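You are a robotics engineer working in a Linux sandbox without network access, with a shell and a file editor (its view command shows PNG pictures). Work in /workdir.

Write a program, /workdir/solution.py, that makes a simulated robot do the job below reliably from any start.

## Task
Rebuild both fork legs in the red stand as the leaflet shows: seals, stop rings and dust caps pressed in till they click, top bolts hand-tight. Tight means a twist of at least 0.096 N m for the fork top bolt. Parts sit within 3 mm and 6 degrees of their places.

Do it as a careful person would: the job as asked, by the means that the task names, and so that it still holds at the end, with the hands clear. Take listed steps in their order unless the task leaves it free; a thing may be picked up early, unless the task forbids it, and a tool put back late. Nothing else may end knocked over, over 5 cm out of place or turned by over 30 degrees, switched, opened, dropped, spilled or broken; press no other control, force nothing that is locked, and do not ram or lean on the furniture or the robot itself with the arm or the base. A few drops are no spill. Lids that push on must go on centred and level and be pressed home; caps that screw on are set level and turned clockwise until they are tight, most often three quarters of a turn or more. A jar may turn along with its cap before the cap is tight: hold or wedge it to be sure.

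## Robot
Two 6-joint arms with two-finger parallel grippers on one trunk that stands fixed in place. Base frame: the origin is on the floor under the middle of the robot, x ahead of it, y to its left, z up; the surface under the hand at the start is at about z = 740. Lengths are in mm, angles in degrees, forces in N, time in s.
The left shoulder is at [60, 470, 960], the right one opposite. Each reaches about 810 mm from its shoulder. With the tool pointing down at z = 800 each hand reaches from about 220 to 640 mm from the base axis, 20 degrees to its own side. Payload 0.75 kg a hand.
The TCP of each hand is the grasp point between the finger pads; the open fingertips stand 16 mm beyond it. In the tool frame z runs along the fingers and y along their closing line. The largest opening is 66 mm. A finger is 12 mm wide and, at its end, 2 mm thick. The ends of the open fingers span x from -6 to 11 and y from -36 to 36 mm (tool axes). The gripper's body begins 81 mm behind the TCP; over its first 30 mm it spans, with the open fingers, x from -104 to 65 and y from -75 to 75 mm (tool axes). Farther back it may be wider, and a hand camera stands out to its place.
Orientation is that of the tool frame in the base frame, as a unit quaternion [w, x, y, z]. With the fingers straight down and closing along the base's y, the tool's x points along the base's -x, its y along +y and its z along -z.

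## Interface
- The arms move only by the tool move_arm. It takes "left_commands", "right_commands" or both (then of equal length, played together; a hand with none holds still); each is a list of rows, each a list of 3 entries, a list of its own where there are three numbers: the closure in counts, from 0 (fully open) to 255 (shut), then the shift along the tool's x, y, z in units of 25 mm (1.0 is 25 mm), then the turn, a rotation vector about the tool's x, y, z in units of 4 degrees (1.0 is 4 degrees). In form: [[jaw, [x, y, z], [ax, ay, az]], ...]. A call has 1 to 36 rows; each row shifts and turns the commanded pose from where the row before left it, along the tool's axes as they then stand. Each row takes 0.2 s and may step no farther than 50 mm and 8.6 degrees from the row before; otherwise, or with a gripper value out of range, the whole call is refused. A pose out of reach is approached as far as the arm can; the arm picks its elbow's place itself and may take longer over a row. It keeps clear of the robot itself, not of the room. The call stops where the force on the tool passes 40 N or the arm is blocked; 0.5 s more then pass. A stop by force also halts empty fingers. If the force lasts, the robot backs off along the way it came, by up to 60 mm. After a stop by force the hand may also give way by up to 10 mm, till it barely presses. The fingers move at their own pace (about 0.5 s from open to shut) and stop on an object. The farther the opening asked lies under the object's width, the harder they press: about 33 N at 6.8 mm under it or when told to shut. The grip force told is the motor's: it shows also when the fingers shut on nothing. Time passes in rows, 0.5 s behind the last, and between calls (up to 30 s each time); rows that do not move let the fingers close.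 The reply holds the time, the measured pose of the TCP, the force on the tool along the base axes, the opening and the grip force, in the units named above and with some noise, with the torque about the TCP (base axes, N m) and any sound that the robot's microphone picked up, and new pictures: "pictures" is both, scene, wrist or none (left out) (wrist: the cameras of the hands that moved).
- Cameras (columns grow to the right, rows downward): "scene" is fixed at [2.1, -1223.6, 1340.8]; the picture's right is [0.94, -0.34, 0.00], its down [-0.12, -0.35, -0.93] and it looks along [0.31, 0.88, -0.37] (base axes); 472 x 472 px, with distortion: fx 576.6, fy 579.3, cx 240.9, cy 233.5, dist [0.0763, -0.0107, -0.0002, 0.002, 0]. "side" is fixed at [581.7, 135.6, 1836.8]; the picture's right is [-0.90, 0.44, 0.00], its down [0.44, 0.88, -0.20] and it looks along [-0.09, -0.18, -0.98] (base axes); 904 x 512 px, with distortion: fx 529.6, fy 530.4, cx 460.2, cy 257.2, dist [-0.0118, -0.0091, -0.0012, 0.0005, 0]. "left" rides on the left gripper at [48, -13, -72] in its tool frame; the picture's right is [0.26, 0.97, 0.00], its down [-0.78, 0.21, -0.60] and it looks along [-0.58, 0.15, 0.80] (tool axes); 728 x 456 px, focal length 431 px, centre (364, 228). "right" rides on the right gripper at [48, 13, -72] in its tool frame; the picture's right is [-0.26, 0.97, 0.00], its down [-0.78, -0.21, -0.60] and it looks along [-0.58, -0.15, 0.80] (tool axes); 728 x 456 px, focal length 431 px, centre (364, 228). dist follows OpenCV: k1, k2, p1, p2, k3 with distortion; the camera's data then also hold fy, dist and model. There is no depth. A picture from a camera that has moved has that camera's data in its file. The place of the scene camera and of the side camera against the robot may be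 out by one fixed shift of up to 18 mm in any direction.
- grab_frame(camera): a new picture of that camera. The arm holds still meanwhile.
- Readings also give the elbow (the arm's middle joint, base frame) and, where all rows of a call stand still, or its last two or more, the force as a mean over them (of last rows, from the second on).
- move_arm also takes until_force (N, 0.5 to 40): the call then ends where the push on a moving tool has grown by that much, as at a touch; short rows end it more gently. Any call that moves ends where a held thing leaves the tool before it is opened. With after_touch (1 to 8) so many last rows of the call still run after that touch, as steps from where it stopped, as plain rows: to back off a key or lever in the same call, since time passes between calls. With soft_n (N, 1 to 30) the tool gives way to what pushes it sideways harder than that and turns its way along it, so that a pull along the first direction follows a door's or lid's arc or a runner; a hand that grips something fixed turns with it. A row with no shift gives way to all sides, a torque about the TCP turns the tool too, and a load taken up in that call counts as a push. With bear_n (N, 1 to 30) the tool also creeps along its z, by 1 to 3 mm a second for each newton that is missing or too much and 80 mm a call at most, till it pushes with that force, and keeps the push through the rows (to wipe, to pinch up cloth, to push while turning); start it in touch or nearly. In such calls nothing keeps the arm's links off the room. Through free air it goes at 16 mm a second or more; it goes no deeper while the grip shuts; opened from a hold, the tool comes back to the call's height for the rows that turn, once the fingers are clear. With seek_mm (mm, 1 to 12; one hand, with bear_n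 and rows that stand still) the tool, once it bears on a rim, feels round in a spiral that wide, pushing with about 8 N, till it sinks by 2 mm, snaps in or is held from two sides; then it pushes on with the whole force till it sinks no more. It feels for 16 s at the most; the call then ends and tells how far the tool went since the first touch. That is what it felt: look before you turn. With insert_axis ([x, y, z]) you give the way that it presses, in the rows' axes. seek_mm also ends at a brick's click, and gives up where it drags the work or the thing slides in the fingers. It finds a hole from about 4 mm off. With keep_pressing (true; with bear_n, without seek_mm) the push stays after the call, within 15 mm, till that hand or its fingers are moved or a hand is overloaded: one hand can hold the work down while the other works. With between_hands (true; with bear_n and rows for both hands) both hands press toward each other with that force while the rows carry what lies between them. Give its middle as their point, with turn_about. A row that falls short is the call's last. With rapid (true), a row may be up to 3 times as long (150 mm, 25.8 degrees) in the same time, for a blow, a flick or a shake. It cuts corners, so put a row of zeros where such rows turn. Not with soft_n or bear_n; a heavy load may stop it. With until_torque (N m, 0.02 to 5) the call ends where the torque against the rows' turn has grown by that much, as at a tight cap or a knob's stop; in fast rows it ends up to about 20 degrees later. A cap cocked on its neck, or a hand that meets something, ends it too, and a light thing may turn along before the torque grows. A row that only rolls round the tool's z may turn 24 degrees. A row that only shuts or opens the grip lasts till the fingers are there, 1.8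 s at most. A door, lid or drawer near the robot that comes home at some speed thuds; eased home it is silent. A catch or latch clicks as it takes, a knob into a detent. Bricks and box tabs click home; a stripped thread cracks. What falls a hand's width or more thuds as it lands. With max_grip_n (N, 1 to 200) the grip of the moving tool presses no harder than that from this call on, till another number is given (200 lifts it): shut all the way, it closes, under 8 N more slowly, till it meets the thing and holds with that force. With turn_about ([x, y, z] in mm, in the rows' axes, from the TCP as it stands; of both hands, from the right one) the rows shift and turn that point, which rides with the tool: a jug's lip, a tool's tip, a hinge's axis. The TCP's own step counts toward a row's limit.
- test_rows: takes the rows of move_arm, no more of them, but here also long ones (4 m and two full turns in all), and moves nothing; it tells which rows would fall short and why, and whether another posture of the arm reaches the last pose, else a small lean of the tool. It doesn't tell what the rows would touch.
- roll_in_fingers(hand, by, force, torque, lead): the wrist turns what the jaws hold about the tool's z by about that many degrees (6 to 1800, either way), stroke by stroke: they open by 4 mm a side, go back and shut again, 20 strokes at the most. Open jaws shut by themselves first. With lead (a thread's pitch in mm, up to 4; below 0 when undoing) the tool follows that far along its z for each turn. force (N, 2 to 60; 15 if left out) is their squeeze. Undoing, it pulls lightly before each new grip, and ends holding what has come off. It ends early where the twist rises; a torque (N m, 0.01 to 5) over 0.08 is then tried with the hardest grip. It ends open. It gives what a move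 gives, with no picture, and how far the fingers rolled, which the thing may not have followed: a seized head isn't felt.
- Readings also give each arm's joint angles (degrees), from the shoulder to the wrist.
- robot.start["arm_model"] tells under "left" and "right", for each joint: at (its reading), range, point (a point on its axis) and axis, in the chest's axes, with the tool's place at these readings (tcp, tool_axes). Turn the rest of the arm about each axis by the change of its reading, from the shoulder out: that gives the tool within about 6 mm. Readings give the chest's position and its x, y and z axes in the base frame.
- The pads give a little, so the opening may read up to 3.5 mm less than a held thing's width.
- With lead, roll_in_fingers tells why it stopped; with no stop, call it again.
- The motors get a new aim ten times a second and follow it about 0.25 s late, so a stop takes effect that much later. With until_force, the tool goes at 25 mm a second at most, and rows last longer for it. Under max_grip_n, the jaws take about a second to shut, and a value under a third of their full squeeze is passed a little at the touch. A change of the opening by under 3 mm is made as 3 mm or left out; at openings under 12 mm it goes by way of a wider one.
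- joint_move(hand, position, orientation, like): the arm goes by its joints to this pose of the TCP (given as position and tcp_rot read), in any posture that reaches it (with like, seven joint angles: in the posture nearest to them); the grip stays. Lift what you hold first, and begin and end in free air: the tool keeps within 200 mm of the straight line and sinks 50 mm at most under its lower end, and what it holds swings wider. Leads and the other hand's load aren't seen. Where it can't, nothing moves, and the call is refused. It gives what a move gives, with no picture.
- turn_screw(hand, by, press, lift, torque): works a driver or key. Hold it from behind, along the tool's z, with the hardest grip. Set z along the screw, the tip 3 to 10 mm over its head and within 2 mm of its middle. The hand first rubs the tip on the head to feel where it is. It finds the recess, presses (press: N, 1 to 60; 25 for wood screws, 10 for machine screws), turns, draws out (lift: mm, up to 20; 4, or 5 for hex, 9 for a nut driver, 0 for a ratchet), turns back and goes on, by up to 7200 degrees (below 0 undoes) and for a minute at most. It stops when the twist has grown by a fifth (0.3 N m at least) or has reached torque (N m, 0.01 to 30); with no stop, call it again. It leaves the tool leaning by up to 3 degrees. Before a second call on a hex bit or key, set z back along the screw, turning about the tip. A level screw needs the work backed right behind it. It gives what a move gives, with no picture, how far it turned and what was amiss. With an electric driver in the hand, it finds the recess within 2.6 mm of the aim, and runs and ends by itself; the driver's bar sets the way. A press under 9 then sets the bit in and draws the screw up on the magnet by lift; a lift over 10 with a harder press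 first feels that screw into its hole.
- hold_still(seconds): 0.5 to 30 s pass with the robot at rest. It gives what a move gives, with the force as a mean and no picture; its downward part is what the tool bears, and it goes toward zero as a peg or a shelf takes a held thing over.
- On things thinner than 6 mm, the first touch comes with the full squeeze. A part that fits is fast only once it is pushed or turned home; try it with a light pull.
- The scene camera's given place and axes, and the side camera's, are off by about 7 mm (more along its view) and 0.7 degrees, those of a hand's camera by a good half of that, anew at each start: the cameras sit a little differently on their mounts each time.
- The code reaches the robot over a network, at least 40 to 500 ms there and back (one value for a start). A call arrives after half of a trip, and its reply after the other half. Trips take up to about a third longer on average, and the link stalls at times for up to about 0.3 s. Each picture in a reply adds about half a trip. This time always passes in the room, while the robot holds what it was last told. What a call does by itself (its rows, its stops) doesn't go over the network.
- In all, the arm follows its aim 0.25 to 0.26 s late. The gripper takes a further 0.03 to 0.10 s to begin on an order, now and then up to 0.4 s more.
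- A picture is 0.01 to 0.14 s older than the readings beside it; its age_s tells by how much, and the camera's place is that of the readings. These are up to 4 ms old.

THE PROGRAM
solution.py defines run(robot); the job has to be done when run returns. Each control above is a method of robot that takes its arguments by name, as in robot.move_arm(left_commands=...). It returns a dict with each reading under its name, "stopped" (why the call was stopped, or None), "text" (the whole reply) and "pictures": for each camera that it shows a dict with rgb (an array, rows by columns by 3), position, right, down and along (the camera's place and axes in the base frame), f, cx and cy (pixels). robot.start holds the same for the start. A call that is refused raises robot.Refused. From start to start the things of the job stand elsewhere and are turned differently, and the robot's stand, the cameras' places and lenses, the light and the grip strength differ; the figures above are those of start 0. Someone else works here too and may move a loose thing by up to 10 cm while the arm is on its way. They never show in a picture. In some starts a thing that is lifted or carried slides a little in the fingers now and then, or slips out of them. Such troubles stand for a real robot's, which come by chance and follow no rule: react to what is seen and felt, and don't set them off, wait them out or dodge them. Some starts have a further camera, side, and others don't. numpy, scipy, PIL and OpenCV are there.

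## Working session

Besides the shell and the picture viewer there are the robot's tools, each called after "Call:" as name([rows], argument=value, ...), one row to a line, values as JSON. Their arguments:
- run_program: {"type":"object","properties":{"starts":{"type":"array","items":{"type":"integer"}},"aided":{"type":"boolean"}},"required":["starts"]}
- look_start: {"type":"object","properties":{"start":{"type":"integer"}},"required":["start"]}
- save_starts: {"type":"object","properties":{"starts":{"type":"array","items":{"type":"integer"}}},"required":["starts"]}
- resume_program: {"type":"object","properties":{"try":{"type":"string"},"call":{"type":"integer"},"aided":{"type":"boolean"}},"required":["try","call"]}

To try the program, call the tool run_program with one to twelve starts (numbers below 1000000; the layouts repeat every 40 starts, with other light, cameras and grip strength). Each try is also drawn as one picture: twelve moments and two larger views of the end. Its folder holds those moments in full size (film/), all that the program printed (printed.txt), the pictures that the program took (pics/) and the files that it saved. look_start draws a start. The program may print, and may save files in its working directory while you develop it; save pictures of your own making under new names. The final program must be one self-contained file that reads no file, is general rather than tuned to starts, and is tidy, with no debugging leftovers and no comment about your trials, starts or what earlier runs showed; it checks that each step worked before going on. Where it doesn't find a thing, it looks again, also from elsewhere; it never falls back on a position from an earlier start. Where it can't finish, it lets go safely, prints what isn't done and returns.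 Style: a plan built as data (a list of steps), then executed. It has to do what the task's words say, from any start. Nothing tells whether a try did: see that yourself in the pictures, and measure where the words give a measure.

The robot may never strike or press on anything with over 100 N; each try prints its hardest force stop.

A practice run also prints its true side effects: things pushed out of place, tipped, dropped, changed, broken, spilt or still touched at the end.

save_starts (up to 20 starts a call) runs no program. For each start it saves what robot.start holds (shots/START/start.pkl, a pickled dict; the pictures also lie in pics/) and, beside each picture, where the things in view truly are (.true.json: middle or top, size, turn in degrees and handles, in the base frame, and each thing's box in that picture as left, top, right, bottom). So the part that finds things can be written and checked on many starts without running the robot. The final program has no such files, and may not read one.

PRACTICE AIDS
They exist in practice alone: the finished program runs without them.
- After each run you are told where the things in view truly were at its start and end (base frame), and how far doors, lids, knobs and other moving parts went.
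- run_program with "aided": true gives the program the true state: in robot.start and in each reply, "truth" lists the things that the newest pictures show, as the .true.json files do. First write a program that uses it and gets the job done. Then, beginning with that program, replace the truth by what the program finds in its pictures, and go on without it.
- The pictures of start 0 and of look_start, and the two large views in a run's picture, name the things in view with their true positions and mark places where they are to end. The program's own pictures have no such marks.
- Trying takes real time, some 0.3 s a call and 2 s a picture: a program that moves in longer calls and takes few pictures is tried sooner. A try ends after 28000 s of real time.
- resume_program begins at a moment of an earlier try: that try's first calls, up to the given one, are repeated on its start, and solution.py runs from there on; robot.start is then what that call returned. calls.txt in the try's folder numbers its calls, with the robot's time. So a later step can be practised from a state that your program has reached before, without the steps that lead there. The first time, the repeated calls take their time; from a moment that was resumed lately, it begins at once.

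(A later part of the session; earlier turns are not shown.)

```bash
cd /workdir; cat src/70_fetching.py src/80_plan.py; cat tools/capent.py; cat exp/devlog.py
```

```text
# ---------------------------------------------------------------------------------------------------- fetching parts

STOCK = dict({kind: 2 for kind in HANDLING}, driver=1)
SURE, SEEN = 0.6, 0.45
SURE_OF = {"ring": 0.45, "damper": 0.52, "spring": 0.55, "spacer": 0.68}
TABLE_LOW, TABLE_HIGH = np.array([230.0, -620]), np.array([760.0, 530])
PINCH = frame([2.0, 0, 8])
PAD_GIVE = 0.35
SKEWS, RELAY_COST = (0, 20, -20, 40, -40), 9.0
# How far a part is tipped and how high it is over the floor when it is let go, from the best way to the last resort.
RELEASES = ((0, 0), (7, 0), (14, 1), (24, 4), (40, 15))


def spread_of(arm):
    """How far the held part may have shifted and turned about the pinch."""
    lean = HANDLING[arm.held.kind].lean
    return np.array([2.0, 0.5, 2.0, lean, 6.0, lean])


def squeeze_of(arm):
    """How the fingers, whose pads give a little, make a held rubber ring oval, as a stretch of its own frame."""
    if not HANDLING[arm.held.kind].gap:
        return np.eye(3)
    across = unit(arm.held.pose[1, :3] * [1, 1, 0])
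    width = arm.gap + PAD_GIVE * arm.grip_force
    return np.eye(3) - max(0.0, 1 - width / (2 * arm.held.shape.radius)) * np.outer(across, across)


class Porter(Crew):
    """Knows where the loose parts lie, and takes them up and puts them down."""

    def __init__(self, robot):
        super().__init__(robot)
        self.fitted, self.driver_home = set(), None

    def missing(self, kind):
        held = [arm.held for arm in self.arms.values() if arm.held]
        return (STOCK[kind] - sum(part.kind == kind for part in self.room.parts + held)
                - sum((hand, kind) in self.fitted for hand in HANDS))

    def note(self, fits):
        """Notes the surest of some sightings (part, by how much it is surer than need be), as far as parts are missing."""
        for part, surplus in sorted(fits, key=lambda fit: -fit[1]):
            if surplus > 0 and self.missing(part.kind) > 0 and not taken(part.place, self.room.parts):
                self.room.parts.append(part)

    def census(self, views, kinds, low=TABLE_LOW, high=TABLE_HIGH):
        """Notes the missing parts of these kinds that the views show, at their homes or anywhere else."""
        for home in self.room.homes:
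            if home.kind in kinds and not taken(home.place, self.room.parts):
                others = bodies_near(home.place, self.room.parts)
                part, sureness = refit(best_views(views, home.pose, others), home.kind, home.pose, others, 1.0, 0.5)
                self.note([(Part(home.kind, home.pose) if norm(part.place - home.place) < 2.5 else part, sureness - SEEN)])
        self.note([(part, sureness - SURE_OF.get(kind, SURE)) for kind in kinds if self.missing(kind) > 0
                   for part, sureness in spot(views, kind, low, high, self.room.parts)])

    def take_stock(self):
        """Finds the kit and all its loose parts."""
        views = [view for arm in self.arms.values() for view in self.survey(arm)]
        self.room.parts = [part for part in self.room.parts if part.place[2] > RIM - 30]
        self.census(views, STOCK)
        for kind in STOCK:
            self.search(kind)

    def search(self, kind, around=None):
        """Looks for the missing parts of a kind, first round a place and then all over the table."""
        cells = floor_cells(TABLE_LOW + 30, TABLE_HIGH - 30)
        apart = norm((cells - (DRIVER_HOME if around is None else around))[:, :2])
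        for radius, distance in ((125, 270), (300, 320), (900, 360))[2 * (around is None):]:
            for arm in sorted(self.arms.values(), key=lambda arm: norm(cells[apart.argmin()] - arm.base)):
                own = cells[(apart < radius) & (cells[:, 1] * SIDE[arm.hand] > -70)]
                if self.missing(kind) <= 0 or len(own) < 10:
                    continue
                self.park(arm.other)
                self.unanchor(arm)
                views, margin = [], 25 + SHAPES[kind].top
                for view in self.sweep(arm, own, distance):
                    views.append(view)
                    self.census(views, [kind], own[:, :2].min(0) - margin, own[:, :2].max(0) + margin)
                    if self.missing(kind) <= 0:
                        break

    def sight(self, arm, part):
        """Looks at a part from near by and corrects its pose. A part that is not there any more counts as lost."""
        view, = self.look(arm)
        others = bodies_near(part.place, [other for other in self.room.parts if other is not part])
        if view.shows(carry(part.pose, circle(part.shape.radius / 2)), others).mean() < 0.25 and part.kind != "tube":
            return
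        level = abs(part.pose[2, 2]) > 0.996 or (abs(part.pose[2, 2]) < 0.02 and part.kind in HOLDERS)
        found, sureness = refit([view], part.kind, part.pose, others, 2.0, 0.7 if level else 4.0, (26, 9, 4, 2))
        if sureness < SEEN:
            self.mislay(arm, part, "the %s is not where it was" % part.kind)
        part.pose = found.pose

    def mislay(self, arm, part, why):
        """Takes a loose part for lost, so that it is looked for anew."""
        self.room.parts.remove(part)
        arm.lost = part
        raise Trouble(why)

    def approach(self, arm, part, wish):
        """Brings the open hand before a part and looks at it. Gives the best pick, if there is one."""
        for attempt in range(5):
            pick, expected = plan_pick(arm, part, wish), part.pose
            if np.isinf(pick.cost):
                return None
            arm.jaw = jaw_for(pick.gap)
            arm.shunned.append(arm.joints_for(part.pose @ pick.grasp))
            if arm.travel_to_any([arm.joints_for(drawn_back(part.pose @ pick.grasp, ENTRY))]):
                self.sight(arm, part)
                knuckle = carry(pick.grasp, -Z * 22)
                if norm(carry(part.pose, knuckle) - carry(expected, knuckle)) < 4 + 2 * attempt:
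                    return pick
                arm.shunned.pop()
        return None

    def take(self, arm, part, wish):
        """Picks a part up in the best way, which is shunned from then on if it fails. Tells whether there is a way at all."""
        self.park(arm.other)
        self.unanchor(arm)
        pick = self.approach(arm, part, wish)
        if pick is None:
            return False
        arm.glide(drawn_back(part.pose @ pick.grasp, HOVER), 12)
        self.sight(arm, part)
        goal = part.pose @ pick.grasp
        tips = carry(goal, finger_balls(pick.gap)[:, :3])
        grazing = self.room.distance(tips, [part] + [(hand, part.kind) for hand in HANDS]).min() < 1.0
        goal = shifted(goal, Z * 2 * grazing)
        arm.glide(shifted(drawn_back(goal, 1), Z), 7)
        arm.settle(goal, PINCH[:3, 3], 0.8, 1.2, 10, height=0.6)
        if grazing:
            arm.dip(PINCH[:3, 3], 4)
        self.grip(arm, part)
        arm.rise(45)
        self.find_in_hand(arm, self.look(arm))
        arm.shunned.pop()
        self.room.homes = [home for home in self.room.homes if norm(home.place - part.place) > 10]
        return True

    def grip(self, arm, part):
        """Shuts the fingers on a part, which draws its axis into their middle plane."""
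        handling, pose = HANDLING[part.kind], inverse(arm.pose) @ part.pose
        if handling.either_end and pose[2, 2] > 0:
            pose = pose @ UPSIDE_DOWN
        if part.kind == "driver" and self.driver_home is None:
            self.driver_home = part.pose if part.pose[2, 2] > 0.99 else frame(DRIVER_HOME)
        middle, axis = pose[:3, 3], pose[:3, 2]
        pinched = middle + axis * ((PINCH[:3, 3] - middle) @ axis)
        straight = frame(pinched * [1, 0, 1], turn_onto(axis, axis * [1, 0, 1]))
        self.room.parts.remove(part)
        arm.held = Part(part.kind, straight @ shifted(pose, -pinched))
        if part.kind in SOFT:
            arm.set_gap(handling.width + 1.5, 2, max_grip_n=handling.force)
        arm.set_gap(handling.gap, 3, max_grip_n=handling.force)
        if arm.gap > handling.width if handling.gap else not arm.feels_held():
            arm.lose()

    def find_in_hand(self, arm, views, others=()):
        """Measures how the held part sits in the fingers, also when it has swung or slid in them. Tells whether it is seen."""
        kind, tool = arm.held.kind, views[0].tool
        pivot = tool @ PINCH

        def fitted(guess):
            pose, share, count = fit_body(views, arm.held.shape, guess, spread_of(arm), pivot, others, (25, 8, 4, 2),
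                                          squeeze_of(arm))
            return (0.6 * share + 0.4 * likeness(views, kind, pose, others)) * (count > 15), share, pose

        sureness, share, pose = fitted(tool @ arm.held.pose)
        if sureness < 0.62:
            guesses = [shifted(pivot @ frame(np.zeros(3), about(1, swing)) @ inverse(PINCH) @ arm.held.pose, -Z * slide)
                       for slide in (0, 5, 10) for swing in (0, 7, -7, 15, -15, 28, -28) if slide or swing]
            guesses.sort(key=lambda guess: -likeness(views, kind, guess, others))
            best = max(map(fitted, guesses[:2]), key=lambda fit: fit[0])
            if best[0] > max(0.55 if others else 0.42, sureness + 0.08) and best[1] > share:
                sureness, _, pose = best
        if not arm.feels_held() and (sureness < 0.4 or not HANDLING[kind].gap):
            arm.lose()
        if sureness > 0.35:
            arm.held.pose = inverse(tool) @ pose
        return sureness > 0.35

    def let_go(self, arm):
        """Opens the fingers and takes the hand away. Gives the part as it was at that moment."""
        part, arm.held = Part(arm.held.kind, arm.pose @ arm.held.pose), None
        arm.set_gap(release_gap(part.kind), 2)
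        self.room.parts.append(part)
        arm.clear_off()
        return part

    def rests(self, arm, kind):
        """Poses in which a part can be laid aside on an arm's half of the tray: in its holder, or where there is most room."""
        if kind in HOLDERS and not taken(holder_pose(kind, arm.hand)[:3, 3], self.room.parts):
            return [holder_pose(kind, arm.hand)]
        cells = floor_cells((320, 40), (540, 340)) * [1, SIDE[arm.hand], 1]
        around = np.array([circle(radius, 0, 20) for radius in range(0, 70, 5)])
        room = np.cumprod((self.room.distance(cells[:, None, None] + around) > 5.5).all(2), 1).sum(1)
        spots = [cells[np.argmax(room - norm(cells[:, :2] - [x, y * SIDE[arm.hand]]) / 40)] for x, y in ((420, 250), (340, 70))]
        return [shifted(pose, np.r_[spot[:2], TRAY]) for spot in spots for pose in attitudes(kind) if pose[2, 2] > -0.5]

    def shared_rests(self, arm, kind):
        """Upright poses on the strip of table in front of the tray, which both arms reach."""
        shape = SHAPES[kind]
        spots = [np.array([TRAY_LOW[0] - shape.radius - 2, y * SIDE[arm.hand], TABLE]) for y in (60, 110) if shape.length < 30]
        return [frame(spot - Z * shape.bottom) for spot in spots
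                if not any(taken(point, self.room.parts) for point in spot + circle(shape.radius + 8))]

    @staticmethod
    def leant(arm, poses, lean):
        """Poses of the held part, tipped so that the fingers point more steeply down, and no lower than they were."""
        tools = poses @ inverse(arm.held.pose)
        headings = about(2, np.degrees(np.arctan2(tools[..., 1, 2], tools[..., 0, 2])))
        tipped = frame(poses[..., :3, 3], headings @ about(1, lean) @ np.swapaxes(headings, -1, -2) @ poses[..., :3, :3])
        outline = carry(inverse(arm.held.pose), arm.load[:, :3])
        sunk = (poses[..., 2, :3] @ outline.T).min(-1) - (tipped[..., 2, :3] @ outline.T).min(-1)
        return shifted(tipped, Z * np.maximum(sunk, 0)[..., None])

    def set_down(self, arm, rests):
        """Puts the held part down at the handiest of some poses, tipped only if it must be, and looks whether it stays."""
        kind, angles = arm.held.kind, np.arange(-180, 180, 6)
        self.park(arm.other)
        self.unanchor(arm)
        resting = np.array([turned_about(rest, angles) for rest in rests]).reshape(-1, 4, 4)
        given = np.tile(np.abs(angles) / 4 * (kind == "driver"), len(rests)) + 3 * (resting[:, 2, 2] < 0.5)
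        poses = np.array([shifted(self.leant(arm, resting, lean), Z * drop) for lean, drop in RELEASES])
        tools = poses @ inverse(arm.held.pose)
        cost = pose_costs(arm, [tools, shifted(tools, Z * 45)], release_gap(kind), [(hand, kind) for hand in HANDS if kind in THIN],
                          -4.0, given=given + np.sum(RELEASES, 1)[:, None])
        if np.isinf(cost.min()):
            raise Trouble("the %s hand finds no way to put the %s down" % (arm.hand, kind))
        best = np.unravel_index(cost.argmin(), cost.shape)
        if not arm.travel_to_any([arm.joints_for(shifted(tools[best], Z * 45))]):
            raise Trouble("the %s hand cannot get to where it would put the %s down" % (arm.hand, kind))
        self.find_in_hand(arm, self.look(arm))
        goal = poses[best] @ inverse(arm.held.pose)
        arm.glide(shifted(goal, Z * 6))
        arm.settle(goal, arm.held.place, 1.0, 1.5, 5, hover=(2.5, 9))
        for _ in range(2):
            if arm.above(goal, arm.held.place) > 1.5:
                arm.dip(arm.held.place, arm.above(goal, arm.held.place) + 1)
        part = self.let_go(arm)
        part.pose = resting[best[1]]
        self.room.homes.append(Part(kind, part.pose))
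        self.sight(arm, part)

    def put_aside(self, arm):
        """Puts the driver back where it stood, and any other part where it can be taken up anew."""
        if arm.held.kind == "driver":
            self.set_down(arm, [self.driver_home])
            self.driver_home = None
        else:
            self.set_down(arm, self.rests(arm, arm.held.kind))

    def relays(self, arm, part, wish):
        """The ways to move a part, with either hand and in any grasp, to where the arm can take it as it wishes."""
        grasps = grasps_of(part.kind, ALL_TILTS)[0]
        rests = self.rests(arm, part.kind) + self.shared_rests(arm, part.kind)
        handy = np.array([plan_pick(arm, Part(part.kind, rest), wish).cost for rest in rests])
        skews = SKEWS if part.shape.length < 30 and abs(part.pose[2, 2]) < 0.5 else SKEWS[:1]
        for porter in (arm, arm.other):
            reach = [plan_pick(porter, part, Wish(grasps, np.zeros(len(grasps)), skew)).cost for skew in skews]
            for k in np.flatnonzero(np.isfinite(handy + min(reach))):
                carrying = Wish(grasps, set_down_costs(porter, part.kind, grasps, rests[k]), skews[np.argmin(reach)])
                yield handy[k] + plan_pick(porter, part, carrying).cost + RELAY_COST, porter, carrying, rests[k]

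    def make_handy(self, arm, part, wish):
        """Moves a part to a better place first where that costs less than to take it as it lies. Gives the part."""
        direct = plan_pick(arm, part, wish).cost
        if np.isinf(direct) or (part.shape.length < 30 and direct > wish.costs.min() + 2 * RELAY_COST):
< truncated lines 270-276 >
...self, arm, kind, spot):
        """Takes up a part so that the arm can then hold it upright at a spot."""
        for hand in self.arms.values():
            if hand.held and (hand is not arm or hand.held.kind != kind):
                self.put_aside(hand)
        if arm.held:
            return
        grasps, costs = grasps_of(kind)
        wish = Wish(grasps, costs + set_down_costs(arm, kind, grasps_of(kind, swung=True)[0], frame(spot)))
        if not any(part.kind == kind for part in self.room.parts):
            self.search(kind)
        parts = [part for part in self.room.parts if part.kind == kind]
        if not parts:
            raise Trouble("no %s is to be seen" % kind)
        part = self.make_handy(arm, max(parts, key=lambda part: part.place[1] * SIDE[arm.hand] + 1000 * (part.place[2] > 900)), wish)
        if not self.take(arm, part, wish):
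            self.mislay(arm, part, "the %s hand finds no way to take the %s" % (arm.hand, kind))
# ---------------------------------------------------------------------------------------------------- the plan

@dataclass(frozen=True)
class Step:
    leg: str
    kind: str
    actions: tuple
    words: str


LEAFLET = (
    ("washer", (Mechanic.put_in,), "washer into the mouth"),
    ("seal", (Mechanic.put_in, Mechanic.drive_home), "oil seal pressed till it clicks"),
    ("ring", (Mechanic.put_in, Mechanic.drive_home), "stop ring pressed till it clicks"),
    ("tube", (Mechanic.put_in,), "tube in, gold end down"),
    ("cap", (Mechanic.put_in, Mechanic.press_cap), "dust cap over the tube and pressed home"),
    ("damper", (Mechanic.put_in,), "damper into the tube, head up"),
    ("spring", (Mechanic.put_in,), "spring into the tube"),
    ("spacer", (Mechanic.put_in,), "spacer onto the spring"),
    ("bolt", (Mechanic.put_in, Mechanic.screw_tight), "top bolt hand-tight"),
)
TRIES, TRY_WITH_NEW_SURVEY = 9, 4


def make_plan(mechanic):
    """Both legs in the leaflet's order, first the one that lies farther from the arm that helps with it."""
    legs = sorted(HANDS, key=lambda hand: -norm((LEG[hand] - mechanic.arms[hand].other.base)[:2]))
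    return [Step(leg, kind, actions, "%s leg, %s" % (leg, words)) for leg in legs for kind, actions, words in LEAFLET]


def recover(mechanic):
    """Brings both hands into free air after a trouble, and finds what has been lost."""
    for arm in mechanic.arms.values():
        arm.claims = []
        if arm.held and norm((carry(arm.pose, mechanic.tip(arm)) - LEG[arm.hand])[:2]) < 15:
            mechanic.lift_out(arm, 25)
        elif arm.held and arm.clearance(arm.q)[0] < TRAVEL_ROOM:
            arm.rise(30, 6)
        elif arm.clearance(arm.q)[0] < TRAVEL_ROOM:
            arm.set_gap(min(FULL_GAP, max(arm.gap + 10, 34)), 2)
            arm.clear_off()
    for arm in mechanic.arms.values():
        if arm.lost:
            mechanic.trace(arm)


def attempt(mechanic, words, actions, *arguments):
    """Carries some actions out, and tries again after a trouble. Tells whether they are done."""
    for count in range(TRIES):
        try:
            if count:
                recover(mechanic)
            if count == TRY_WITH_NEW_SURVEY and arguments:
                empty_hands(mechanic)
                mechanic.take_stock()
            for action in actions:
                action(mechanic, *arguments)
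            return True
        except Trouble as trouble:
            print("%s: %s" % (words, trouble))
    return False


def empty_hands(mechanic):
    recover(mechanic)
    for arm in mechanic.arms.values():
        if arm.held:
            mechanic.put_aside(arm)


def open_hands(mechanic):
    """The last resort for a part that cannot be put aside: it is lowered onto what lies under it."""
    for arm in mechanic.arms.values():
        if arm.held:
            for _ in range(8):
                arm.dip(np.zeros(3), np.clip(arm.clearance(arm.q)[0] - 2, 0, 60))
            mechanic.let_go(arm)


def park_arms(mechanic):
    for arm in mechanic.arms.values():
        mechanic.park(arm)


def run(robot):
    mechanic = Mechanic(robot)
    ready = attempt(mechanic, "finding the parts", (Mechanic.take_stock,))
    undone = []
    for step in make_plan(mechanic):
        if not ready or any(other.leg == step.leg for other in undone):
            undone.append(step)
        elif not attempt(mechanic, step.words, step.actions, step.leg, step.kind):
            undone.append(step)
            if not attempt(mechanic, "putting things aside", (empty_hands,)):
                attempt(mechanic, "letting go", (open_hands,))
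    attempt(mechanic, "taking the hands away", (park_arms,))
    for step in undone:
        print("not done:", step.words)
import re,sys,glob,numpy as np
for d in sorted(sum([glob.glob('/workdir/runs/%s*/log.txt'%a) for a in sys.argv[1:]],[])):
    L=open(d).read().split('\n'); kind=None; out=[]
    for i,l in enumerate(L):
        w=l.split()
        if len(w)>5 and w[2]=='STEP': kind=w[5]; hand=w[4]
        if kind=='cap' and '> enter' in l:
            dips=[];res='?';tilt=''
            for k in L[i+1:i+40]:
                m=re.search(r'dip \S+ -> \S+ point (\[.*?\]).*gap ([\d.]+)/([\d.]+)',k)
                if m: p=np.array(eval(m[1]))-[465,60 if hand=='left' else -60,1066]; dips.append((np.hypot(*p[:2]),p[2],float(m[2]),float(m[3])))
                m=re.search(r'< gauge -> \w+ held (\[.*?\])\^(\[.*?\]) tip (\[.*?\])',k)
                if m: a=eval(m[2]); p=np.array(eval(m[3]))-[465,60 if hand=='left' else -60,1066]; tilt='t%.0f e%.1f z%.1f'%(np.hypot(*a[:2]),np.hypot(*p[:2]),p[2])
                if '< enter' in k: res=k.split()[-1][0]; break
                if 'PRINT' in k: res='X'; break
            if dips: out.append('%s%s e%.1f z%.1f %.1f/%.1f>%.1f (%s)'%(hand[0],res,dips[0][0],dips[0][1],dips[0][2],dips[0][3],dips[-1][2],tilt))
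    print(d.split('/')[-2][4:],' | '.join([o for j,o in enumerate(out) if o[1]!='F' or j<2]),'[%d]'%len(out))


# ---- dev wrapper: logging, checkpoints, resume
import pickle,time,os,functools,traceback,copy,io
np.set_printoptions(precision=2,suppress=True,linewidth=200)
LOG=open('log.txt','w'); STATE=dict(n=0,t=0,views=0,depth=0,truth=None); RECORD=open('record.pkl','wb'); T0=time.time()
def log(*a): print('%4d %6.0f'%(STATE['n'],STATE['t']),'  '*STATE['depth'],*a,file=LOG,flush=True)
class Spy:
    def __init__(s,robot): s.robot=robot; s.start=robot.start; s.Refused=robot.Refused
    def move_arm(s,**kw):
        r=s.robot.move_arm(**kw); STATE['n']+=1; STATE['t']=r['time_s']
        if r.get('truth'): STATE['truth']=r['truth']['things'] if isinstance(r['truth'],dict) else r['truth']
        extra=[l for l in r['text'].split('\n') if not l.startswith(('left_','right_','time_s','chest','left joints','right joints','truth','stops so far'))]
        STATE['last']={k:v for k,v in r.items() if 'torque' in k}
        if extra: log('!!',' | '.join(extra)[:200])
        if STATE['t']>CAP: log('TIME CAP'); raise Finished
        return r
def brief(x):
    if isinstance(x,Arm): return x.hand
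    if isinstance(x,View): return 'v%d'%x.id
    if isinstance(x,Part): return '%s@%s'%(x.kind,brief(x.pose))
    if isinstance(x,Shape): return next((k for k,v in SHAPES.items() if v is x),'shape')
    if isinstance(x,Pick): return 'cost %.1f gap %.0f'%(x.cost,x.gap)+('' if x.grasp is None else ' tilt %.0f roll %d'%(angle_between(x.grasp[:3,2],-Z),180*(x.grasp[2,0]>0)))
    if isinstance(x,np.ndarray):
        if x.shape==(4,4): return '%s^%s'%(x[:3,3].round(1).tolist(),(x[:3,2]*57.3).round(1).tolist())
        return str(x.round(1).tolist()) if x.size<7 else '..'
    if isinstance(x,(float,np.floating)): return '%.2f'%x
    if isinstance(x,(list,tuple)): return '('+' '.join(brief(y) for y in x)+')' if len(x)<5 else '..'
    return str(x)[:24]
def truth_of(kind,place):
    T=[(np.array(t['centre'])-STATE.get('kit',0),t) for t in STATE['truth'] or [] if kind in t['name'].split()]
    if not T: return ''
    c,t=min(T,key=lambda t:norm(t[0]-place)); return 'TRUE %s tilt %s yaw %s'%(c.tolist(),t['tilt'],t['yaw']) if norm(c-place)<40 else 'TRUE far'
def arm_state(a):
    s='| q %s gap %.1f/%.1f F %s'%(a.q.round().astype(int).tolist(),a.gap,a.grip_force,np.round(a.force).astype(int).tolist())
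    if a.held: p=a.pose@a.held.pose; s+=' held %s'%brief(p)
    return s
def wrap(owner,name,args=slice(1,None),enter=False,after=None):
    f=owner[name] if isinstance(owner,dict) else getattr(owner,name)
    @functools.wraps(f)
    def g(*a,**k):
        if STATE.get('quiet'): return f(*a,**k)
        head=name+' '+' '.join(brief(x) for x in a[args]); n=STATE['n']
        if enter: log('>',head)
        STATE['depth']+=enter
        try: r=f(*a,**k)
        finally: STATE['depth']-=enter
        if not enter or r is not None or after: log('<' if enter else '',name if enter else head,'->',brief(r),after(a,r,n) if after else '')
        return r
    owner.__setitem__(name,g) if isinstance(owner,dict) else setattr(owner,name,g)
_init=View.__init__
def init(s,arm,p):
    _init(s,arm,p); s.id=STATE['views']; STATE['views']+=1
    pickle.dump(dict(id=s.id,n=STATE['n'],hand=arm.hand,q=s.q,gap=s.gap,other_q=s.other_q,other_gap=s.other_gap,camera=s.camera,mount=getattr(arm,'mount'),other_tool=arm.other.pose,
        held=arm.held and (arm.held.kind,arm.held.pose.copy()),truth=STATE['truth'],kit=STATE.get('kit'),png=cv2.imencode('.webp',s.rgb,[cv2.IMWRITE_WEBP_QUALITY,97])[1]),RECORD); RECORD.flush()
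View.__init__=init
G=globals()
wrap(Arm,'travel',slice(0,1),after=lambda a,r,n:arm_state(a[0])+' miss %s'%(a[0].q-a[1]).round(1).tolist())
wrap(Arm,'glide',slice(0,1),after=lambda a,r,n:'miss %s '%brief(a[0].pose[:3,3]-a[1][:3,3])+arm_state(a[0]))
wrap(Arm,'settle',slice(0,1),after=lambda a,r,n:'%d calls, miss %s'%(STATE['n']-n,brief(a[0].miss(a[1],a[2],a[0].above(a[1],a[2])>2)[:3]))+' above %.1f'%a[0].above(a[1],a[2]))
wrap(Arm,'rise',slice(0,2),after=lambda a,r,n:arm_state(a[0]))
wrap(Arm,'fold_in',slice(0,1),True,after=lambda a,r,n:arm_state(a[0]))
wrap(Arm,'set_gap',slice(0,2),after=lambda a,r,n:'gap %.1f force %.1f'%(a[0].gap,a[0].grip_force))
wrap(Arm,'dip',slice(2,3),after=lambda a,r,n:'point %s '%brief(carry(a[0].pose,a[1]))+arm_state(a[0]))
_follow=Arm.follow; NUDGES=open('nudges.pkl','wb')
def follow(s,path,touching=False,**k):
    d=dict(n=STATE['n'],hand=s.hand,q0=s.q.copy(),goal=path[-1].copy(),prev=(path[-2] if len(path)>1 else s.q).copy(),rows=len(path),sag=s.sag.copy(),slack=s.slack.copy(),heading=s.heading.copy(),aim0=np.copy(s.aim),touching=touching,held=s.held and s.held.kind)
    try: return _follow(s,path,touching,**k)
    finally: d.update(q1=s.q.copy(),force=s.force); pickle.dump(d,NUDGES); NUDGES.flush()
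Arm.follow=follow
_push=Arm.push
def push(s,point,forces):
    play=s.play; seen=[]
    def spy(*a,**k):
        r=play(*a,**k); seen.append('%s z%.1f'%(np.round(s.force).astype(int).tolist(),carry(s.pose,point)[2])); return r
    s.play=spy
    try: return _push(s,point,forces)
    finally: del s.play; log('push',*seen)
Arm.push=push
_fit=fit_body
def fit_body(views,shape,pose,*a,**k):
    r=_fit(views,shape,pose,*a,**k)
    if not STATE.get('quiet'): log('   fit',brief(views),brief(shape),'moved',brief(r[0][:3,3]-pose[:3,3]),'turn %.1f'%norm(turn_vector(r[0][:3,:3]@pose[:3,:3].T)),'share %.2f'%r[1],r[2])
    return r
wrap(G,'refit',slice(0,2),after=lambda a,r,n:truth_of(a[1],r[0].place))
wrap(G,'plan_pick',slice(0,2))
_spot=spot
def spot(views,kind,*a):
    STATE['quiet']=True
    try: r=_spot(views,kind,*a)
    finally: STATE['quiet']=False
    log('spot',kind,len(views),[brief(x) for x in r if x[1]>.4]); return r
def held_truth(a,r,n):
    arm=a[1][0] if isinstance(a[1],list) else a[1]
    if not arm.held: return ''
    p=arm.pose@arm.held.pose; return 'held %s tip %s %s bases %s'%(brief(p),brief(carry(p,Z*arm.held.shape.bottom)),truth_of(arm.held.kind,p[:3,3]),' '.join(brief(x.base-SHOULDER[x.hand]-a[0].calibrations[x.hand].x[6:9]) for x in (arm,arm.other)))
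wrap(Mechanic,'gauge',slice(1,2),True,held_truth); wrap(Mechanic,'find_in_hand',slice(1,2),False,held_truth)
for name in 'search take set_down make_handy bring_over centre enter lower lead_in inspect trace find_cap find_perched_cap start_thread hold_tube tamp take_stock press_cap'.split(): wrap(Mechanic,name,slice(1,3),True)
for name in 'plan_strokes'.split(): wrap(Mechanic,name,slice(1,3))
wrap(Mechanic,'measure_bolt',slice(1,2),after=lambda a,r,n:'yaw %.0f '%np.degrees(np.arctan2(r[1,0],r[0,0]))+truth_of('bolt',r[:3,3]))
wrap(Mechanic,'swing',slice(1,2),after=lambda a,r,n:'heading %.0f gap %.1f tq %s helper gap %.1f'%(heading_of(a[1].pose),a[1].gap,STATE['last'][a[1].hand+'_torque'],a[1].other.gap))
wrap(G,'recover',slice(0,0),True)
_print=print
def print(*a,**k):
    _print(*a,**k)
    if 'file' not in k: log('PRINT',*a)
class Saver(pickle.Pickler):
    def persistent_id(s,o):
        if isinstance(o,Spy): return 'robot'
        if isinstance(o,type) and o.__name__ in G and G[o.__name__] is o and o.__module__==Arm.__module__: return 'class '+o.__name__
        if isinstance(o,View): return 'none'
def checkpoint(m,index):
    Saver(open('state%d.pkl'%index,'wb')).dump((m,STATE)); log('CHECKPOINT',index,'call',STATE['n'],'real %.0f cpu %.0f'%(time.time()-T0,time.process_time()))
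_attempt=attempt; _make_plan=make_plan; _Mechanic=Mechanic
class Finished(BaseException): pass
def attempt(m,words,actions,*step):
    if not step: return True if RESUME and 'finding' in words else _attempt(m,words,actions)
    index=STATE['plan'].index(step)
    if index<FIRST or step[1] in SKIP: return True
    checkpoint(m,index)
    if index>LAST: raise Finished
    log('STEP',index,*step); r=_attempt(m,words,actions,*step); log('DONE' if r else 'FAILED',index,*step); return r
def make_plan(m):
    plan=_make_plan(m); STATE['plan']=[(s.leg,s.kind) for s in plan]
    for h,c in m.calibrations.items(): log('calibration',h,c.x)
    log('parts',*[brief(p) for p in m.room.parts if p.kind not in HOLDERS],{k:m.missing(k) for k in STOCK if m.missing(k)}); return plan
_run=run
def run(robot):
    spy=Spy(robot)
    if robot.start.get('truth'):
        T=robot.start['truth']; T=T['things'] if isinstance(T,dict) else T
        for t in T:
            if t['name']=='chrome fork tube' and t['centre'][2]<775 and not RESUME: STATE['kit']=np.array(t['centre'])-[564,225 if t['centre'][1]>0 else -225,768]
    if RESUME:
        class Loader(pickle.Unpickler):
            def persistent_load(s,i): return spy if i=='robot' else None if i=='none' else G[i[6:]]
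        m,st=Loader(open('/workdir/runs/%s/state%d.pkl'%(RESUME,FIRST),'rb')).load(); STATE.update(st)
        for c in m.calibrations.values(): c.views=[]
        G['Mechanic']=lambda r:m
    try: _run(spy)
    except Finished: pass
    except BaseException: log(traceback.format_exc()); raise
    log('END real %.0f cpu %.0f'%(time.time()-T0,time.process_time()))
```

```bash
cd /workdir; cat tools/st.sh; for k in 161 164 168 170 171 173 182 189; do echo == $k; grep -E 'PRINT|TIME CAP|STEP' runs/057_start$k/log.txt | cut -c1-130 | awk '{$1=""; print}' | sed 's/PRINT//; s/leg, dust cap over the tube and pressed home/cap/' | uniq -c -f2 | head -14; done
```

```text
#!/bin/bash
# st.sh run stepindex pattern : lines of one step that match
f=/workdir/runs/$1/log.txt
awk -v k=$2 '$3=="STEP"{on=($4==k)} on' $f | grep -E "$3" | grep -v -E '!! stops so far: [0-9]+, the hardest at [0-9]+ N$' | sed -e 's/, /,/g' -e 's/  */ /g' -e 's/stops so far[^|]*//' -e 's/; the commanded pose.*//' -e 's/\.0\b//g' -e 's/ bases.*//' -e 's/ yaw [-0-9.]*$//' -e 's/| q \[[^]]*\]//' -e 's/ -> None//' -e 's/,57\.[0-9]\]/]/g' | awk '{$2="";print}' | cut -c1-${W:-170}
== 161
      1  218 STEP 3 right tube
      1  324 STEP 4 right cap
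      1  513 STEP 12 left tube
      1  622 STEP 13 left cap
      1  663  left cap: the cap is no longer in the left hand
== 164
      1  234 STEP 3 right tube
      1  333 STEP 4 right cap
      1  534 STEP 12 left tube
      1  671 STEP 13 left cap
      1  804  left cap: the cap is no longer in the left hand
      1  888  left cap: the left arm was stopped in row 4 (left hand): the force on
      1  1000 TIME CAP
== 168
      1  258 STEP 3 right tube
      1  354 STEP 4 right cap
      1  503 STEP 12 left tube
      1  647 STEP 13 left cap
      1  843  left cap: the left arm was stopped in row 4 (left hand): the force on
      1  959  left cap: the cap does not go into its mouth
      1  1003 TIME CAP
== 170
      1  289 STEP 3 right tube
      1  389 STEP 4 right cap
      1  589  right cap: the cap does not go into its mouth
      1  793 STEP 12 left tube
      1  856  left leg, tube in, gold end down: the left arm does not get on
      1  1000 TIME CAP
== 171
      1  239 STEP 3 right tube
      1  356 STEP 4 right cap
      1  509 STEP 12 left tube
      1  662 STEP 13 left cap
      1  834  left cap: the cap does not go into its mouth
      1  1003 TIME CAP
== 173
      1  218 STEP 3 right tube
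      1  314 STEP 4 right cap
      1  409  right cap: the cap is no longer in the right hand
      1  605 STEP 12 left tube
      1  698 STEP 13 left cap
== 182
      1  287 STEP 3 right tube
      1  402 STEP 4 right cap
      2  673  right cap: the cap does not go into its mouth
      1  1002 TIME CAP
== 189
      1  291 STEP 3 right tube
      1  405 STEP 4 right cap
      1  430  right cap: the cap is not where it was
      1  600 STEP 12 left tube
      1  729 STEP 13 left cap
```

```bash
cd /workdir; W=190 tools/st.sh 057_start164 13 'enter|lower|set_gap|dip|PRINT|!!|inspect|find_cap|perched|< gauge|rise|trace' | head -70
```

```text
213  set_gap left 46.50 gap 45.1 force 0
214  set_gap left 0.00 gap 41.9 force 3.2
215  rise left 45 gap 41.9/3.6 F [-1,0,-3] held [375.6,353.9,800.2]^[0.1,1.4]
222  < gauge -> True held [464.2,61.6,1095.5]^[0.8,-0.8] tip [464.1,61.7,1087] TRUE [465,62,1095] tilt 1
224  < gauge -> True held [464.5,58.8,1075.5]^[-0.5,-0.2] tip [464.6,58.8,1067] TRUE [466,60,1075] tilt 2
227  < gauge -> True held [464.2,60.9,1081.7]^[0.1,-0.1] tip [464.2,60.9,1073.2] TRUE [465,62,1081] tilt 2
227  > enter (left right) 0.00
228  dip 10.18 point [465.2,60.6,1067] gap 41.9/3.4 F [-11,11,-9] held [465.2,60.6,1075.5]^[0.5,-0.5]
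229  dip 4 point [464.9,60.5,1067.3] gap 41.9/3.3 F [3,-5,3] held [465,60.4,1075.8]^[0.6,-0.4]
230  < gauge -> True held [465.1,60.4,1076]^[0.8,-0.9] tip [465,60.5,1067.5] TRUE [466,61,1075] tilt 1
230  < enter -> False
231  rise left 20.47 gap 41.9/3.1 F [16,-17,9] held [463.9,63.2,1099.5]^[-0.9,0.6]
232  < gauge -> True held [464.4,63.5,1099]^[-2.3,-0.2] tip [464.7,63.6,1090.5] TRUE [465,64,1098] tilt 3
234  < gauge -> True held [464.8,60.8,1083.1]^[1.6,0.7] tip [464.5,60.7,1074.6] TRUE [466,61,1082] tilt 2
241  < gauge -> True held [464.4,61.4,1083]^[1.4,0.1] tip [464.2,61.4,1074.5] TRUE [465,62,1082] tilt 1
241  > enter (left right) 0.20
242  dip 11.50 point [464.6,59.5,1066.6] gap 41.9/3.2 F [7,-7,5] held [464.9,59.5,1075.1]^[1.9,-0]
243  dip 4 point [465.1,59.5,1066.1] gap 41.9/3.1 F [-2,2,-2] held [465.4,59.5,1074.6]^[1.8,0.1]
244  < gauge -> True held [464.9,59.9,1074.4]^[5.2,-2,57] tip [464.1,60.2,1066] TRUE [466,60,1074] tilt 2
244  < enter -> True
244  > lower left
245  set_gap left 45.50 gap 46.1 force 0
246  set_gap left 36 gap 42.2 force 1.1
246  < lower -> False
247  !! stopped in row 5 (left hand): the held thing left the tool
248  PRINT left leg,dust cap over the tube and pressed home: the cap is no longer in the left hand
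248  > trace left
248  > inspect left cap@[463.7,61.5,1092]^[4.1,-0.9]
252  > find_cap left (v100 v101)
254  < find_cap -> False
254  > find_perched_cap left (v100 v101)
254  < find_perched_cap -> True
254  < inspect -> True
260  set_gap left 46.50 gap 46.7 force 0.1
261  set_gap left 0.00 gap 43.5 force 3.2
262  rise left 40 gap 43.5/3.5 F [-5,9,-5] held [465.2,61.3,1111]^[0.2,0.2]
267  !! stopped in row 4 (left hand): the force on the tool passed its limit at 40 N (the readings are from after the stop)
267  PRINT left leg,dust cap over the tube and pressed home: the left arm was stopped in row 4 (left hand): the force on the tool passed its limit at 40 N (the readings are from after the st
268  rise left 30 gap 43.5/3.1 F [-9,1,-1] held [383,316.3,812.9]^[-12.8,-20.3,52]
272  < gauge -> True held [460.8,60,1092.4]^[2.1,3.4] tip [460.5,59.5,1083.9] TRUE [461,60,1092] tilt 4
274  < gauge -> True held [461,60.8,1074]^[-5.4,1.8,57] tip [461.8,60.5,1065.5] TRUE [462,61,1074] tilt 5
279  < gauge -> True held [461.4,60.6,1077.8]^[-6.5,3.8,56.8] tip [462.3,60,1069.4] TRUE [462,61,1077] tilt 6
284  < gauge -> True held [461,60.5,1077.7]^[-6.8,4.8,56.7] tip [462,59.8,1069.2] TRUE [461,61,1077] tilt 7
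290  < gauge -> True held [461.8,61.7,1077.2]^[-6.9,5.1,56.7] tip [462.9,60.9,1068.8] TRUE [462,62,1077] tilt 8
294  < gauge -> True held [460.5,60.4,1074]^[-7.9,5,56.5] tip [461.6,59.7,1065.6] TRUE [460,61,1074] tilt 8
298  < gauge -> True held [461.9,61.3,1078.5]^[-8.2,5.5,56.4] tip [463.1,60.5,1070.1] TRUE [462,62,1078] tilt 9
303  < gauge -> True held [461.7,62.6,1081.5]^[-8.8,6.1,56.3] tip [463,61.7,1073.2] TRUE [462,63,1081] tilt 10
304  rise left 14.81 gap 43.5/3.3 F [-1,2,-1] held [458.7,62.2,1092.3]^[-9,5.6,56.3]
305  < gauge -> True held [459.4,62.7,1092.4]^[-8.8,5.6,56.3] tip [460.7,61.8,1084.1] TRUE [460,63,1092] tilt 9
307  < gauge -> True held [462.4,58.8,1077.1]^[0.3,-0] tip [462.3,58.8,1068.6] TRUE [463,59,1077] tilt 1
313  < gauge -> True held [463.6,61,1082.5]^[-1.7,1.8] tip [463.8,60.7,1074] TRUE [464,61,1082] tilt 1
317  < gauge -> True held [462.8,59.8,1081.4]^[-3.6,1.2] tip [463.3,59.6,1072.9] TRUE [463,60,1081] tilt 3
```

```bash
cd /workdir; cat src/15_shapes.py src/65_grasps.py
```

```text
# ---------------------------------------------------------------------------------------------------- turned shapes

def line_points(a, b, spacing):
    a, b = np.asarray(a, float), np.asarray(b, float)
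    count = max(2, int(norm(b - a) / spacing))
    return a + (b - a) * ((np.arange(count) + 0.5) / count)[:, None], np.tile(unit(b - a), (count, 1))


def joined(pieces):
    return np.vstack([p for p, _ in pieces]), np.vstack([t for _, t in pieces])


class Shape:
    """A body of revolution about z. Its profile lists (radius, height, whether that circle shows as an edge)."""
    CELL = 0.2
    round_up_to = np.inf

    def __init__(self, *profile, pitch=0.0):
        self.profile, self.pitch = np.array(profile, float), pitch
        self.radius, self.bottom, self.top = self.profile[:, 0].max(), self.profile[:, 1].min(), self.profile[:, 1].max()
        self.length = self.top - self.bottom
        self.spacing = max(1.2, self.length / 60)
        corners = np.rint((self.profile[:, :2] - [0, self.bottom]) / self.CELL).astype(np.int32) + [0, 4]
        solid = np.zeros((corners[:, 1].max() + 5, corners[:, 0].max() + 5), np.uint8)
        self.solid = cv2.erode(cv2.fillPoly(solid, [corners], 1), np.ones((5, 5), np.uint8)) > 0

    def hit(self, eye, points):
        """The height at which the line from the eye to each point meets the body first, or nan. All in the body's frame."""
        way = eye - points
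        square, mixed = (way[:, :2] ** 2).sum(1) + 1e-9, (way[:, :2] * points[:, :2]).sum(1)
        root = np.sqrt(np.maximum(mixed ** 2 - square * ((points[:, :2] ** 2).sum(1) - self.radius ** 2), 0))
        ends = np.sort((np.array([self.bottom, self.top]) - points[:, 2:]) / (way[:, 2:] + 1e-9), 1)
        enter = np.maximum(np.maximum((-mixed - root) / square, ends[:, 0]), 0)
        leave = np.minimum(np.minimum((root - mixed) / square, ends[:, 1]), 1)
        near = leave > enter
        t = enter[near, None] + (leave - enter)[near, None] * np.linspace(1, 0.01, 28) ** 1.5
        p = points[near, None] + t[..., None] * way[near, None]
        rows = np.clip(np.rint((p[..., 2] - self.bottom) / self.CELL).astype(int) + 4, 0, len(self.solid) - 1)
        columns = np.minimum(np.rint(norm(p[..., :2]) / self.CELL).astype(int), self.solid.shape[1] - 1)
        inside = self.solid[rows, columns]
        heights = np.full(len(points), np.nan)
        heights[near] = np.where(inside.any(1), p[np.arange(len(p)), inside.argmax(1), 2], np.nan)
        return heights

    def hides(self, eye, points):
        return np.isfinite(self.hit(eye, points))

    def edges(self, eye):
        """Points and tangents of the circles and outlines that the body itself does not hide from the eye."""
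        pieces = []
        for (r, z, shown), (next_r, next_z, _) in zip(self.profile, np.roll(self.profile, -1, 0)):
            if shown:
                points = circle(r, z, 64)
                pieces.append((points, np.cross(Z, points) / r))
            if next_z - z > 1.6 and r > 0 and z < self.round_up_to:
                cosine = (r + (next_r - r) / (next_z - z) * (eye[2] - z)) / (norm(eye[:2]) + 1e-9)
                for side in (-1, 1) if abs(cosine) < 0.97 else ():
                    out = about(2, side * np.degrees(np.arccos(cosine))) @ unit(eye * [1, 1, 0])
                    pieces.append(line_points(r * out + Z * z, next_r * out + Z * next_z, self.spacing))
        points, tangents = joined(pieces)
        clear = ~self.hides(eye, points)
        return points[clear], tangents[clear]


class HexHeaded(Shape):
    """A turned shape with a chamfered hexagon on top, turned so that fingers which close along y grip it best."""
    round_up_to, CORNER, CHAMFER, TOP_CORNER = 1.0, 11.2, 1.0, 10.3

    def edges(self, eye):
        foot, shoulder, top = [circle(radius, height, 12)[1::2] for radius, height in (
            (self.CORNER, 1.5), (self.CORNER, self.top - self.CHAMFER), (self.TOP_CORNER, self.top))]
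        facing = ((eye - foot) * (foot + np.roll(foot, -1, 0)) * [1, 1, 0]).sum(1) > 0
        lines = [(top[k - 1], top[k]) for k in range(6)] + [(shoulder[k - 1], shoulder[k]) for k in range(6)]
        lines += [(foot[k - 1], foot[k]) for k in range(6) if facing[k - 1]]
        lines += [(foot[k], shoulder[k]) for k in range(6) if facing[k] or facing[k - 1]]
        points, tangents = joined([line_points(a, b, self.spacing) for a, b in lines])
        clear = ~self.hides(eye, points)
        return joined([super().edges(eye), (points[clear], tangents[clear])])


SHAPES = {
    "leg": Shape((13.3, 900, 0), (19, 900, 0), (19, 918, 0), (24, 935, 1), (24, 960.2, 1), (23.3, 961, 0),
                 (20, 961, 1), (19, 959.5, 0), (19, 939.5, 0), (13.3, 939.5, 0)),
    "tube top": Shape((11.05, 1036, 0), (13, 1036, 0), (13, 1065.3, 1), (12.2, 1066, 0), (11.05, 1066, 1)),
    "capped leg": Shape((0, 918, 0), (19, 918, 0), (24, 935, 1), (24, 960.2, 1), (22.5, 962.5, 0), (22.5, 968.3, 1),
                        (16, 973.5, 1), (13, 973.5, 0), (13, 1030, 0), (0, 1030, 0)),
    "driver": Shape((0, -30, 0), (17.7, -30, 1), (17.7, 18, 0), (21, 18, 1), (21, 28.5, 1), (19.25, 30, 1), (0, 30, 0)),
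    "washer": Shape((13.9, -0.8, 0), (18, -0.8, 0), (18, 0.8, 1), (13.9, 0.8, 1)),
    "seal": Shape((13.4, -5, 1), (18.5, -5, 1), (18.5, 5, 1), (14.45, 5, 1), (13.4, 3, 0)),
    "ring": Shape((16.9, -0.6, 0), (17.95, -0.6, 0), (17.95, 0, 1), (16.9, 0, 1)),
    "tube": Shape((11, -130, 0), (12.2, -129.6, 1), (13, -128.8, 0), (13.05, -126.3, 1), (13.05, -111, 1), (13, -111, 0),
                  (13, 129.3, 1), (12.2, 130, 0), (11.05, 130, 1)),
    "cap": Shape((13.5, -8.5, 1), (17.6, -8.5, 1), (18.3, -7.5, 0), (18.3, -2.5, 0), (22.5, -2.5, 1), (22.5, 3.3, 1),
                 (16, 8.5, 1), (13.5, 8.5, 1)),
    "damper": Shape((0, -50, 0), (6.1, -50, 1), (6.1, 38, 0), (10.2, 38, 1), (10.3, 41.5, 1), (10.3, 46.5, 1),
                    (10, 50, 1), (0, 50, 0)),
    "spring": Shape((6.8, -59.4, 0), (8.5, -60, 1), (9, -59, 0), (9, 59.2, 1), (8.5, 60, 0), (6.8, 59.4, 1), pitch=7.5),
    "spacer": Shape((7.2, -13, 1), (10, -13, 1), (10, 13, 1), (7.1, 13, 1)),
    "bolt": HexHeaded((0, -12.5, 0), (9.6, -12.5, 1), (10.42, -11.7, 0), (10.42, -1.2, 0), (13, -1.2, 1), (13, 0.9, 1),
                      (12.3, 1.5, 0), (9.9, 1.5, 0), (9.9, 11.5, 0), (9.0, 12.5, 0), (0, 12.5, 0)),
}
# ---------------------------------------------------------------------------------------------------- choosing grasps

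@dataclass(frozen=True)
class Handling:
    """How a kind of part is held. Heights are those of the lowest fingertip corner along the part's own axis.

    Very soft rubber is held at a gap, other parts with a force. A part that is held far off its middle swings by some
    degrees, and one that is held lightly may lean across the fingers.
    """
    width: float
    heights: tuple
    ahead: float
    tilt: float
    gap: float = 0.0
    force: float = 200.0
    either_end: bool = False
    swing: float = 0.0
    lean: float = 1.0


HANDLING = {
    "washer": Handling(36, (-2.5, -0.8), 1, 40, force=15, either_end=True),
    "seal": Handling(37, (0,), 2, 45, gap=32),
    "ring": Handling(36, (-2.5, -0.6), 1, 40, force=12, either_end=True),
    "driver": Handling(35.4, (-14,), 6, 55),
    "tube": Handling(26, (-8, -25, 15, 45), 6, 62, swing=9),
    "cap": Handling(45, (-5.2,), 5, 52, force=1, lean=4),
    "damper": Handling(20.6, (39.5,), 3.5, 60),
    "spring": Handling(18, (8, -10, 40), 5.5, 60, either_end=True),
    "spacer": Handling(20, (0, 5), 2, 52, either_end=True),
    "bolt": Handling(22.4, (3,), 1, 55),
}
TILTS, ALL_TILTS = np.arange(34, 91, 4), np.arange(34, 147, 8)
THIN, SOFT = ("washer", "ring"), ("seal", "cap")
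UPSIDE_DOWN = frame(np.zeros(3), about(0, 180))
LOWEST_CORNER = {0: np.array([8.49, 0, 15.84]), 180: np.array([-1.27, 0, 15.84])}
FINGERS = len(finger_balls(0))
HOVER, ENTRY = 35.0, 80.0


def grasp(tilt, roll, height, ahead):
    """The tool's pose in a part's frame, with its lowest fingertip corner at that height, a little past the axis."""
    axes = leaning(0, tilt, roll)
    return frame(np.array([ahead, 0, height]) - axes @ LOWEST_CORNER[roll], axes)


def turned_about(pose, angles):
    """A pose turned about its own z by each of the angles."""
    return pose @ frame(np.zeros(3), about(2, np.asarray(angles, float)))


def drawn_back(pose, distance):
    """A tool pose drawn back along its fingers and, with the camera on top, a little upward."""
    return shifted(pose, distance * unit(0.4 * Z * (pose[..., 2, :1] > -0.1) - pose[..., :3, 2]))


def posture_cost(q):
    """Postures near a joint's end, with the elbow stretched or the wrist straight, are less exact."""
    room = joint_room(q)
    return np.where(room < 0, np.inf, 0.25 * np.maximum(12 - room, 0) + (np.maximum(75 - q[..., 2], 0) / 18) ** 2
                    + (np.maximum(32 - q[..., 4], 0) / 10) ** 2)


def crowding_cost(clear, fingers, body):
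    """Grows as the fingers and the rest of the arm come near to things, and is infinite under the given least room."""
    near, rest = clear[:, :FINGERS].min(1) - fingers, clear[:, FINGERS:].min(1) - body
    return np.where((near < 0) | (rest < 0), np.inf, np.maximum(3 - near, 0) ** 2 / 3 + np.maximum(10 - rest, 0) ** 2 / 30)


def pose_costs(arm, stages, gap, skip=(), fingers=1.0, body=3.0, given=0.0):
    """The cost of each of many ways, each given as a few tool poses that the arm has to pass."""
    joints = [arm.joints_for(poses) for poses in stages]
    cost = given + posture_cost(joints[0]) + arm.dislike(joints[0])
    for q in joints[1:]:
        cost = np.where((joint_room(q) < -2) | (np.abs(q - joints[0]).max(-1) > 60), np.inf, cost)
    cost = cost + (np.maximum(STRETCHED_OUT + 4 - np.min(joints, 0)[..., 2], 0) / 4.5) ** 2
    crowding = np.zeros(cost.shape)
    for q in joints:
        open_ways = np.isfinite(cost + crowding)
        if open_ways.any():
            centres, radii = arm.balls(q[open_ways], gap, loaded=False)
            clear = arm.room.distance(centres, skip) - radii
            crowding[open_ways] = np.maximum(crowding[open_ways], crowding_cost(clear, fingers, body))
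    return cost + crowding


def grasps_of(kind, tilts=TILTS, swung=False):
    """The ways to hold a kind of part, and how much each differs from the best way."""
    handling = HANDLING[kind]
    ways = list(itertools.product(tilts, (0, 180), handling.heights))
    camera_below = -1.0 if kind == "bolt" else 2.5
    return (np.array([grasp(tilt - swung * handling.swing * (height > 30), roll, height, handling.ahead)
                      for tilt, roll, height in ways]),
            np.array([((tilt - handling.tilt) / 14) ** 2 + camera_below * (roll == 0) + handling.heights.index(height)
                      for tilt, roll, height in ways]))


def release_gap(kind):
    return min(FULL_GAP, HANDLING[kind].width + 11)


def set_down_costs(arm, kind, grasps, pose):
    """What it costs, with each grasp, to hold a part at a pose, turned about its own axis as is best."""
    poses = turned_about(pose, np.arange(0, 360, 6))[None] @ grasps[:, None]
    skip = [(hand, kind) for hand in HANDS if kind in THIN]
    return pose_costs(arm, [poses, shifted(poses, Z * 25)], release_gap(kind), skip).min(1)


@dataclass
class Wish:
    """The grasps that would do and what each costs later on. A skewed grasp takes a lying part as if it lay turned."""
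    grasps: np.ndarray
    costs: np.ndarray
    skew: float = 0.0


@dataclass
class Pick:
    cost: float
    grasp: np.ndarray
    gap: float


def plan_pick(arm, part, wish):
    """The best way for an arm to take a part."""
    handling, best = HANDLING[part.kind], Pick(np.inf, None, 0.0)
    usable = np.isfinite(wish.costs)
    angles = np.arange(0, 360, 7.5)
    turns = turned_about(np.eye(4), angles)
    turn_cost = np.abs(angles % 60 - 30) / -12 + 2.5 if part.kind == "bolt" else np.zeros(len(angles))
    if handling.either_end:
        turns, turn_cost = np.vstack([turns, UPSIDE_DOWN @ turns]), np.tile(turn_cost, 2)
    poses = frame(part.place, about(2, wish.skew) @ part.pose[:3, :3]) @ turns[None] @ wish.grasps[usable, None]
    given = wish.costs[usable, None] + turn_cost + abs(wish.skew) + np.where(poses[..., 2, 2] > -0.2, np.inf, 0)
    if abs(part.pose[2, 2]) < 0.5:
        given = given + (np.degrees(np.arcsin(np.abs(poses[..., 2, 1]))) / 20) ** 2
    skip = [part] + [(hand, part.kind) for hand in HANDS if part.kind in THIN]
    for extra, spare, fingers, body in ((0.0, 16, 1.0, 3.0), (2.0, 9, 1.0, 3.0), (25.0, 7, -1.0, 0.0)):
        if usable.any() and best.cost > given.min() + extra + 1:
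            gap = min(FULL_GAP, handling.width + spare + abs(wish.skew) / 4)
            stages = [poses, shifted(poses, Z * 45)] + [drawn_back(poses, way) for way in (HOVER / 2, 1.3 * HOVER, ENTRY)]
            cost = pose_costs(arm, stages, gap, skip, -1.0 if part.kind in THIN else fingers, body, given + extra)
            if cost.min() < best.cost:
                best = Pick(cost.min(), inverse(part.pose) @ poses[np.unravel_index(cost.argmin(), cost.shape)], gap)
    return best
```

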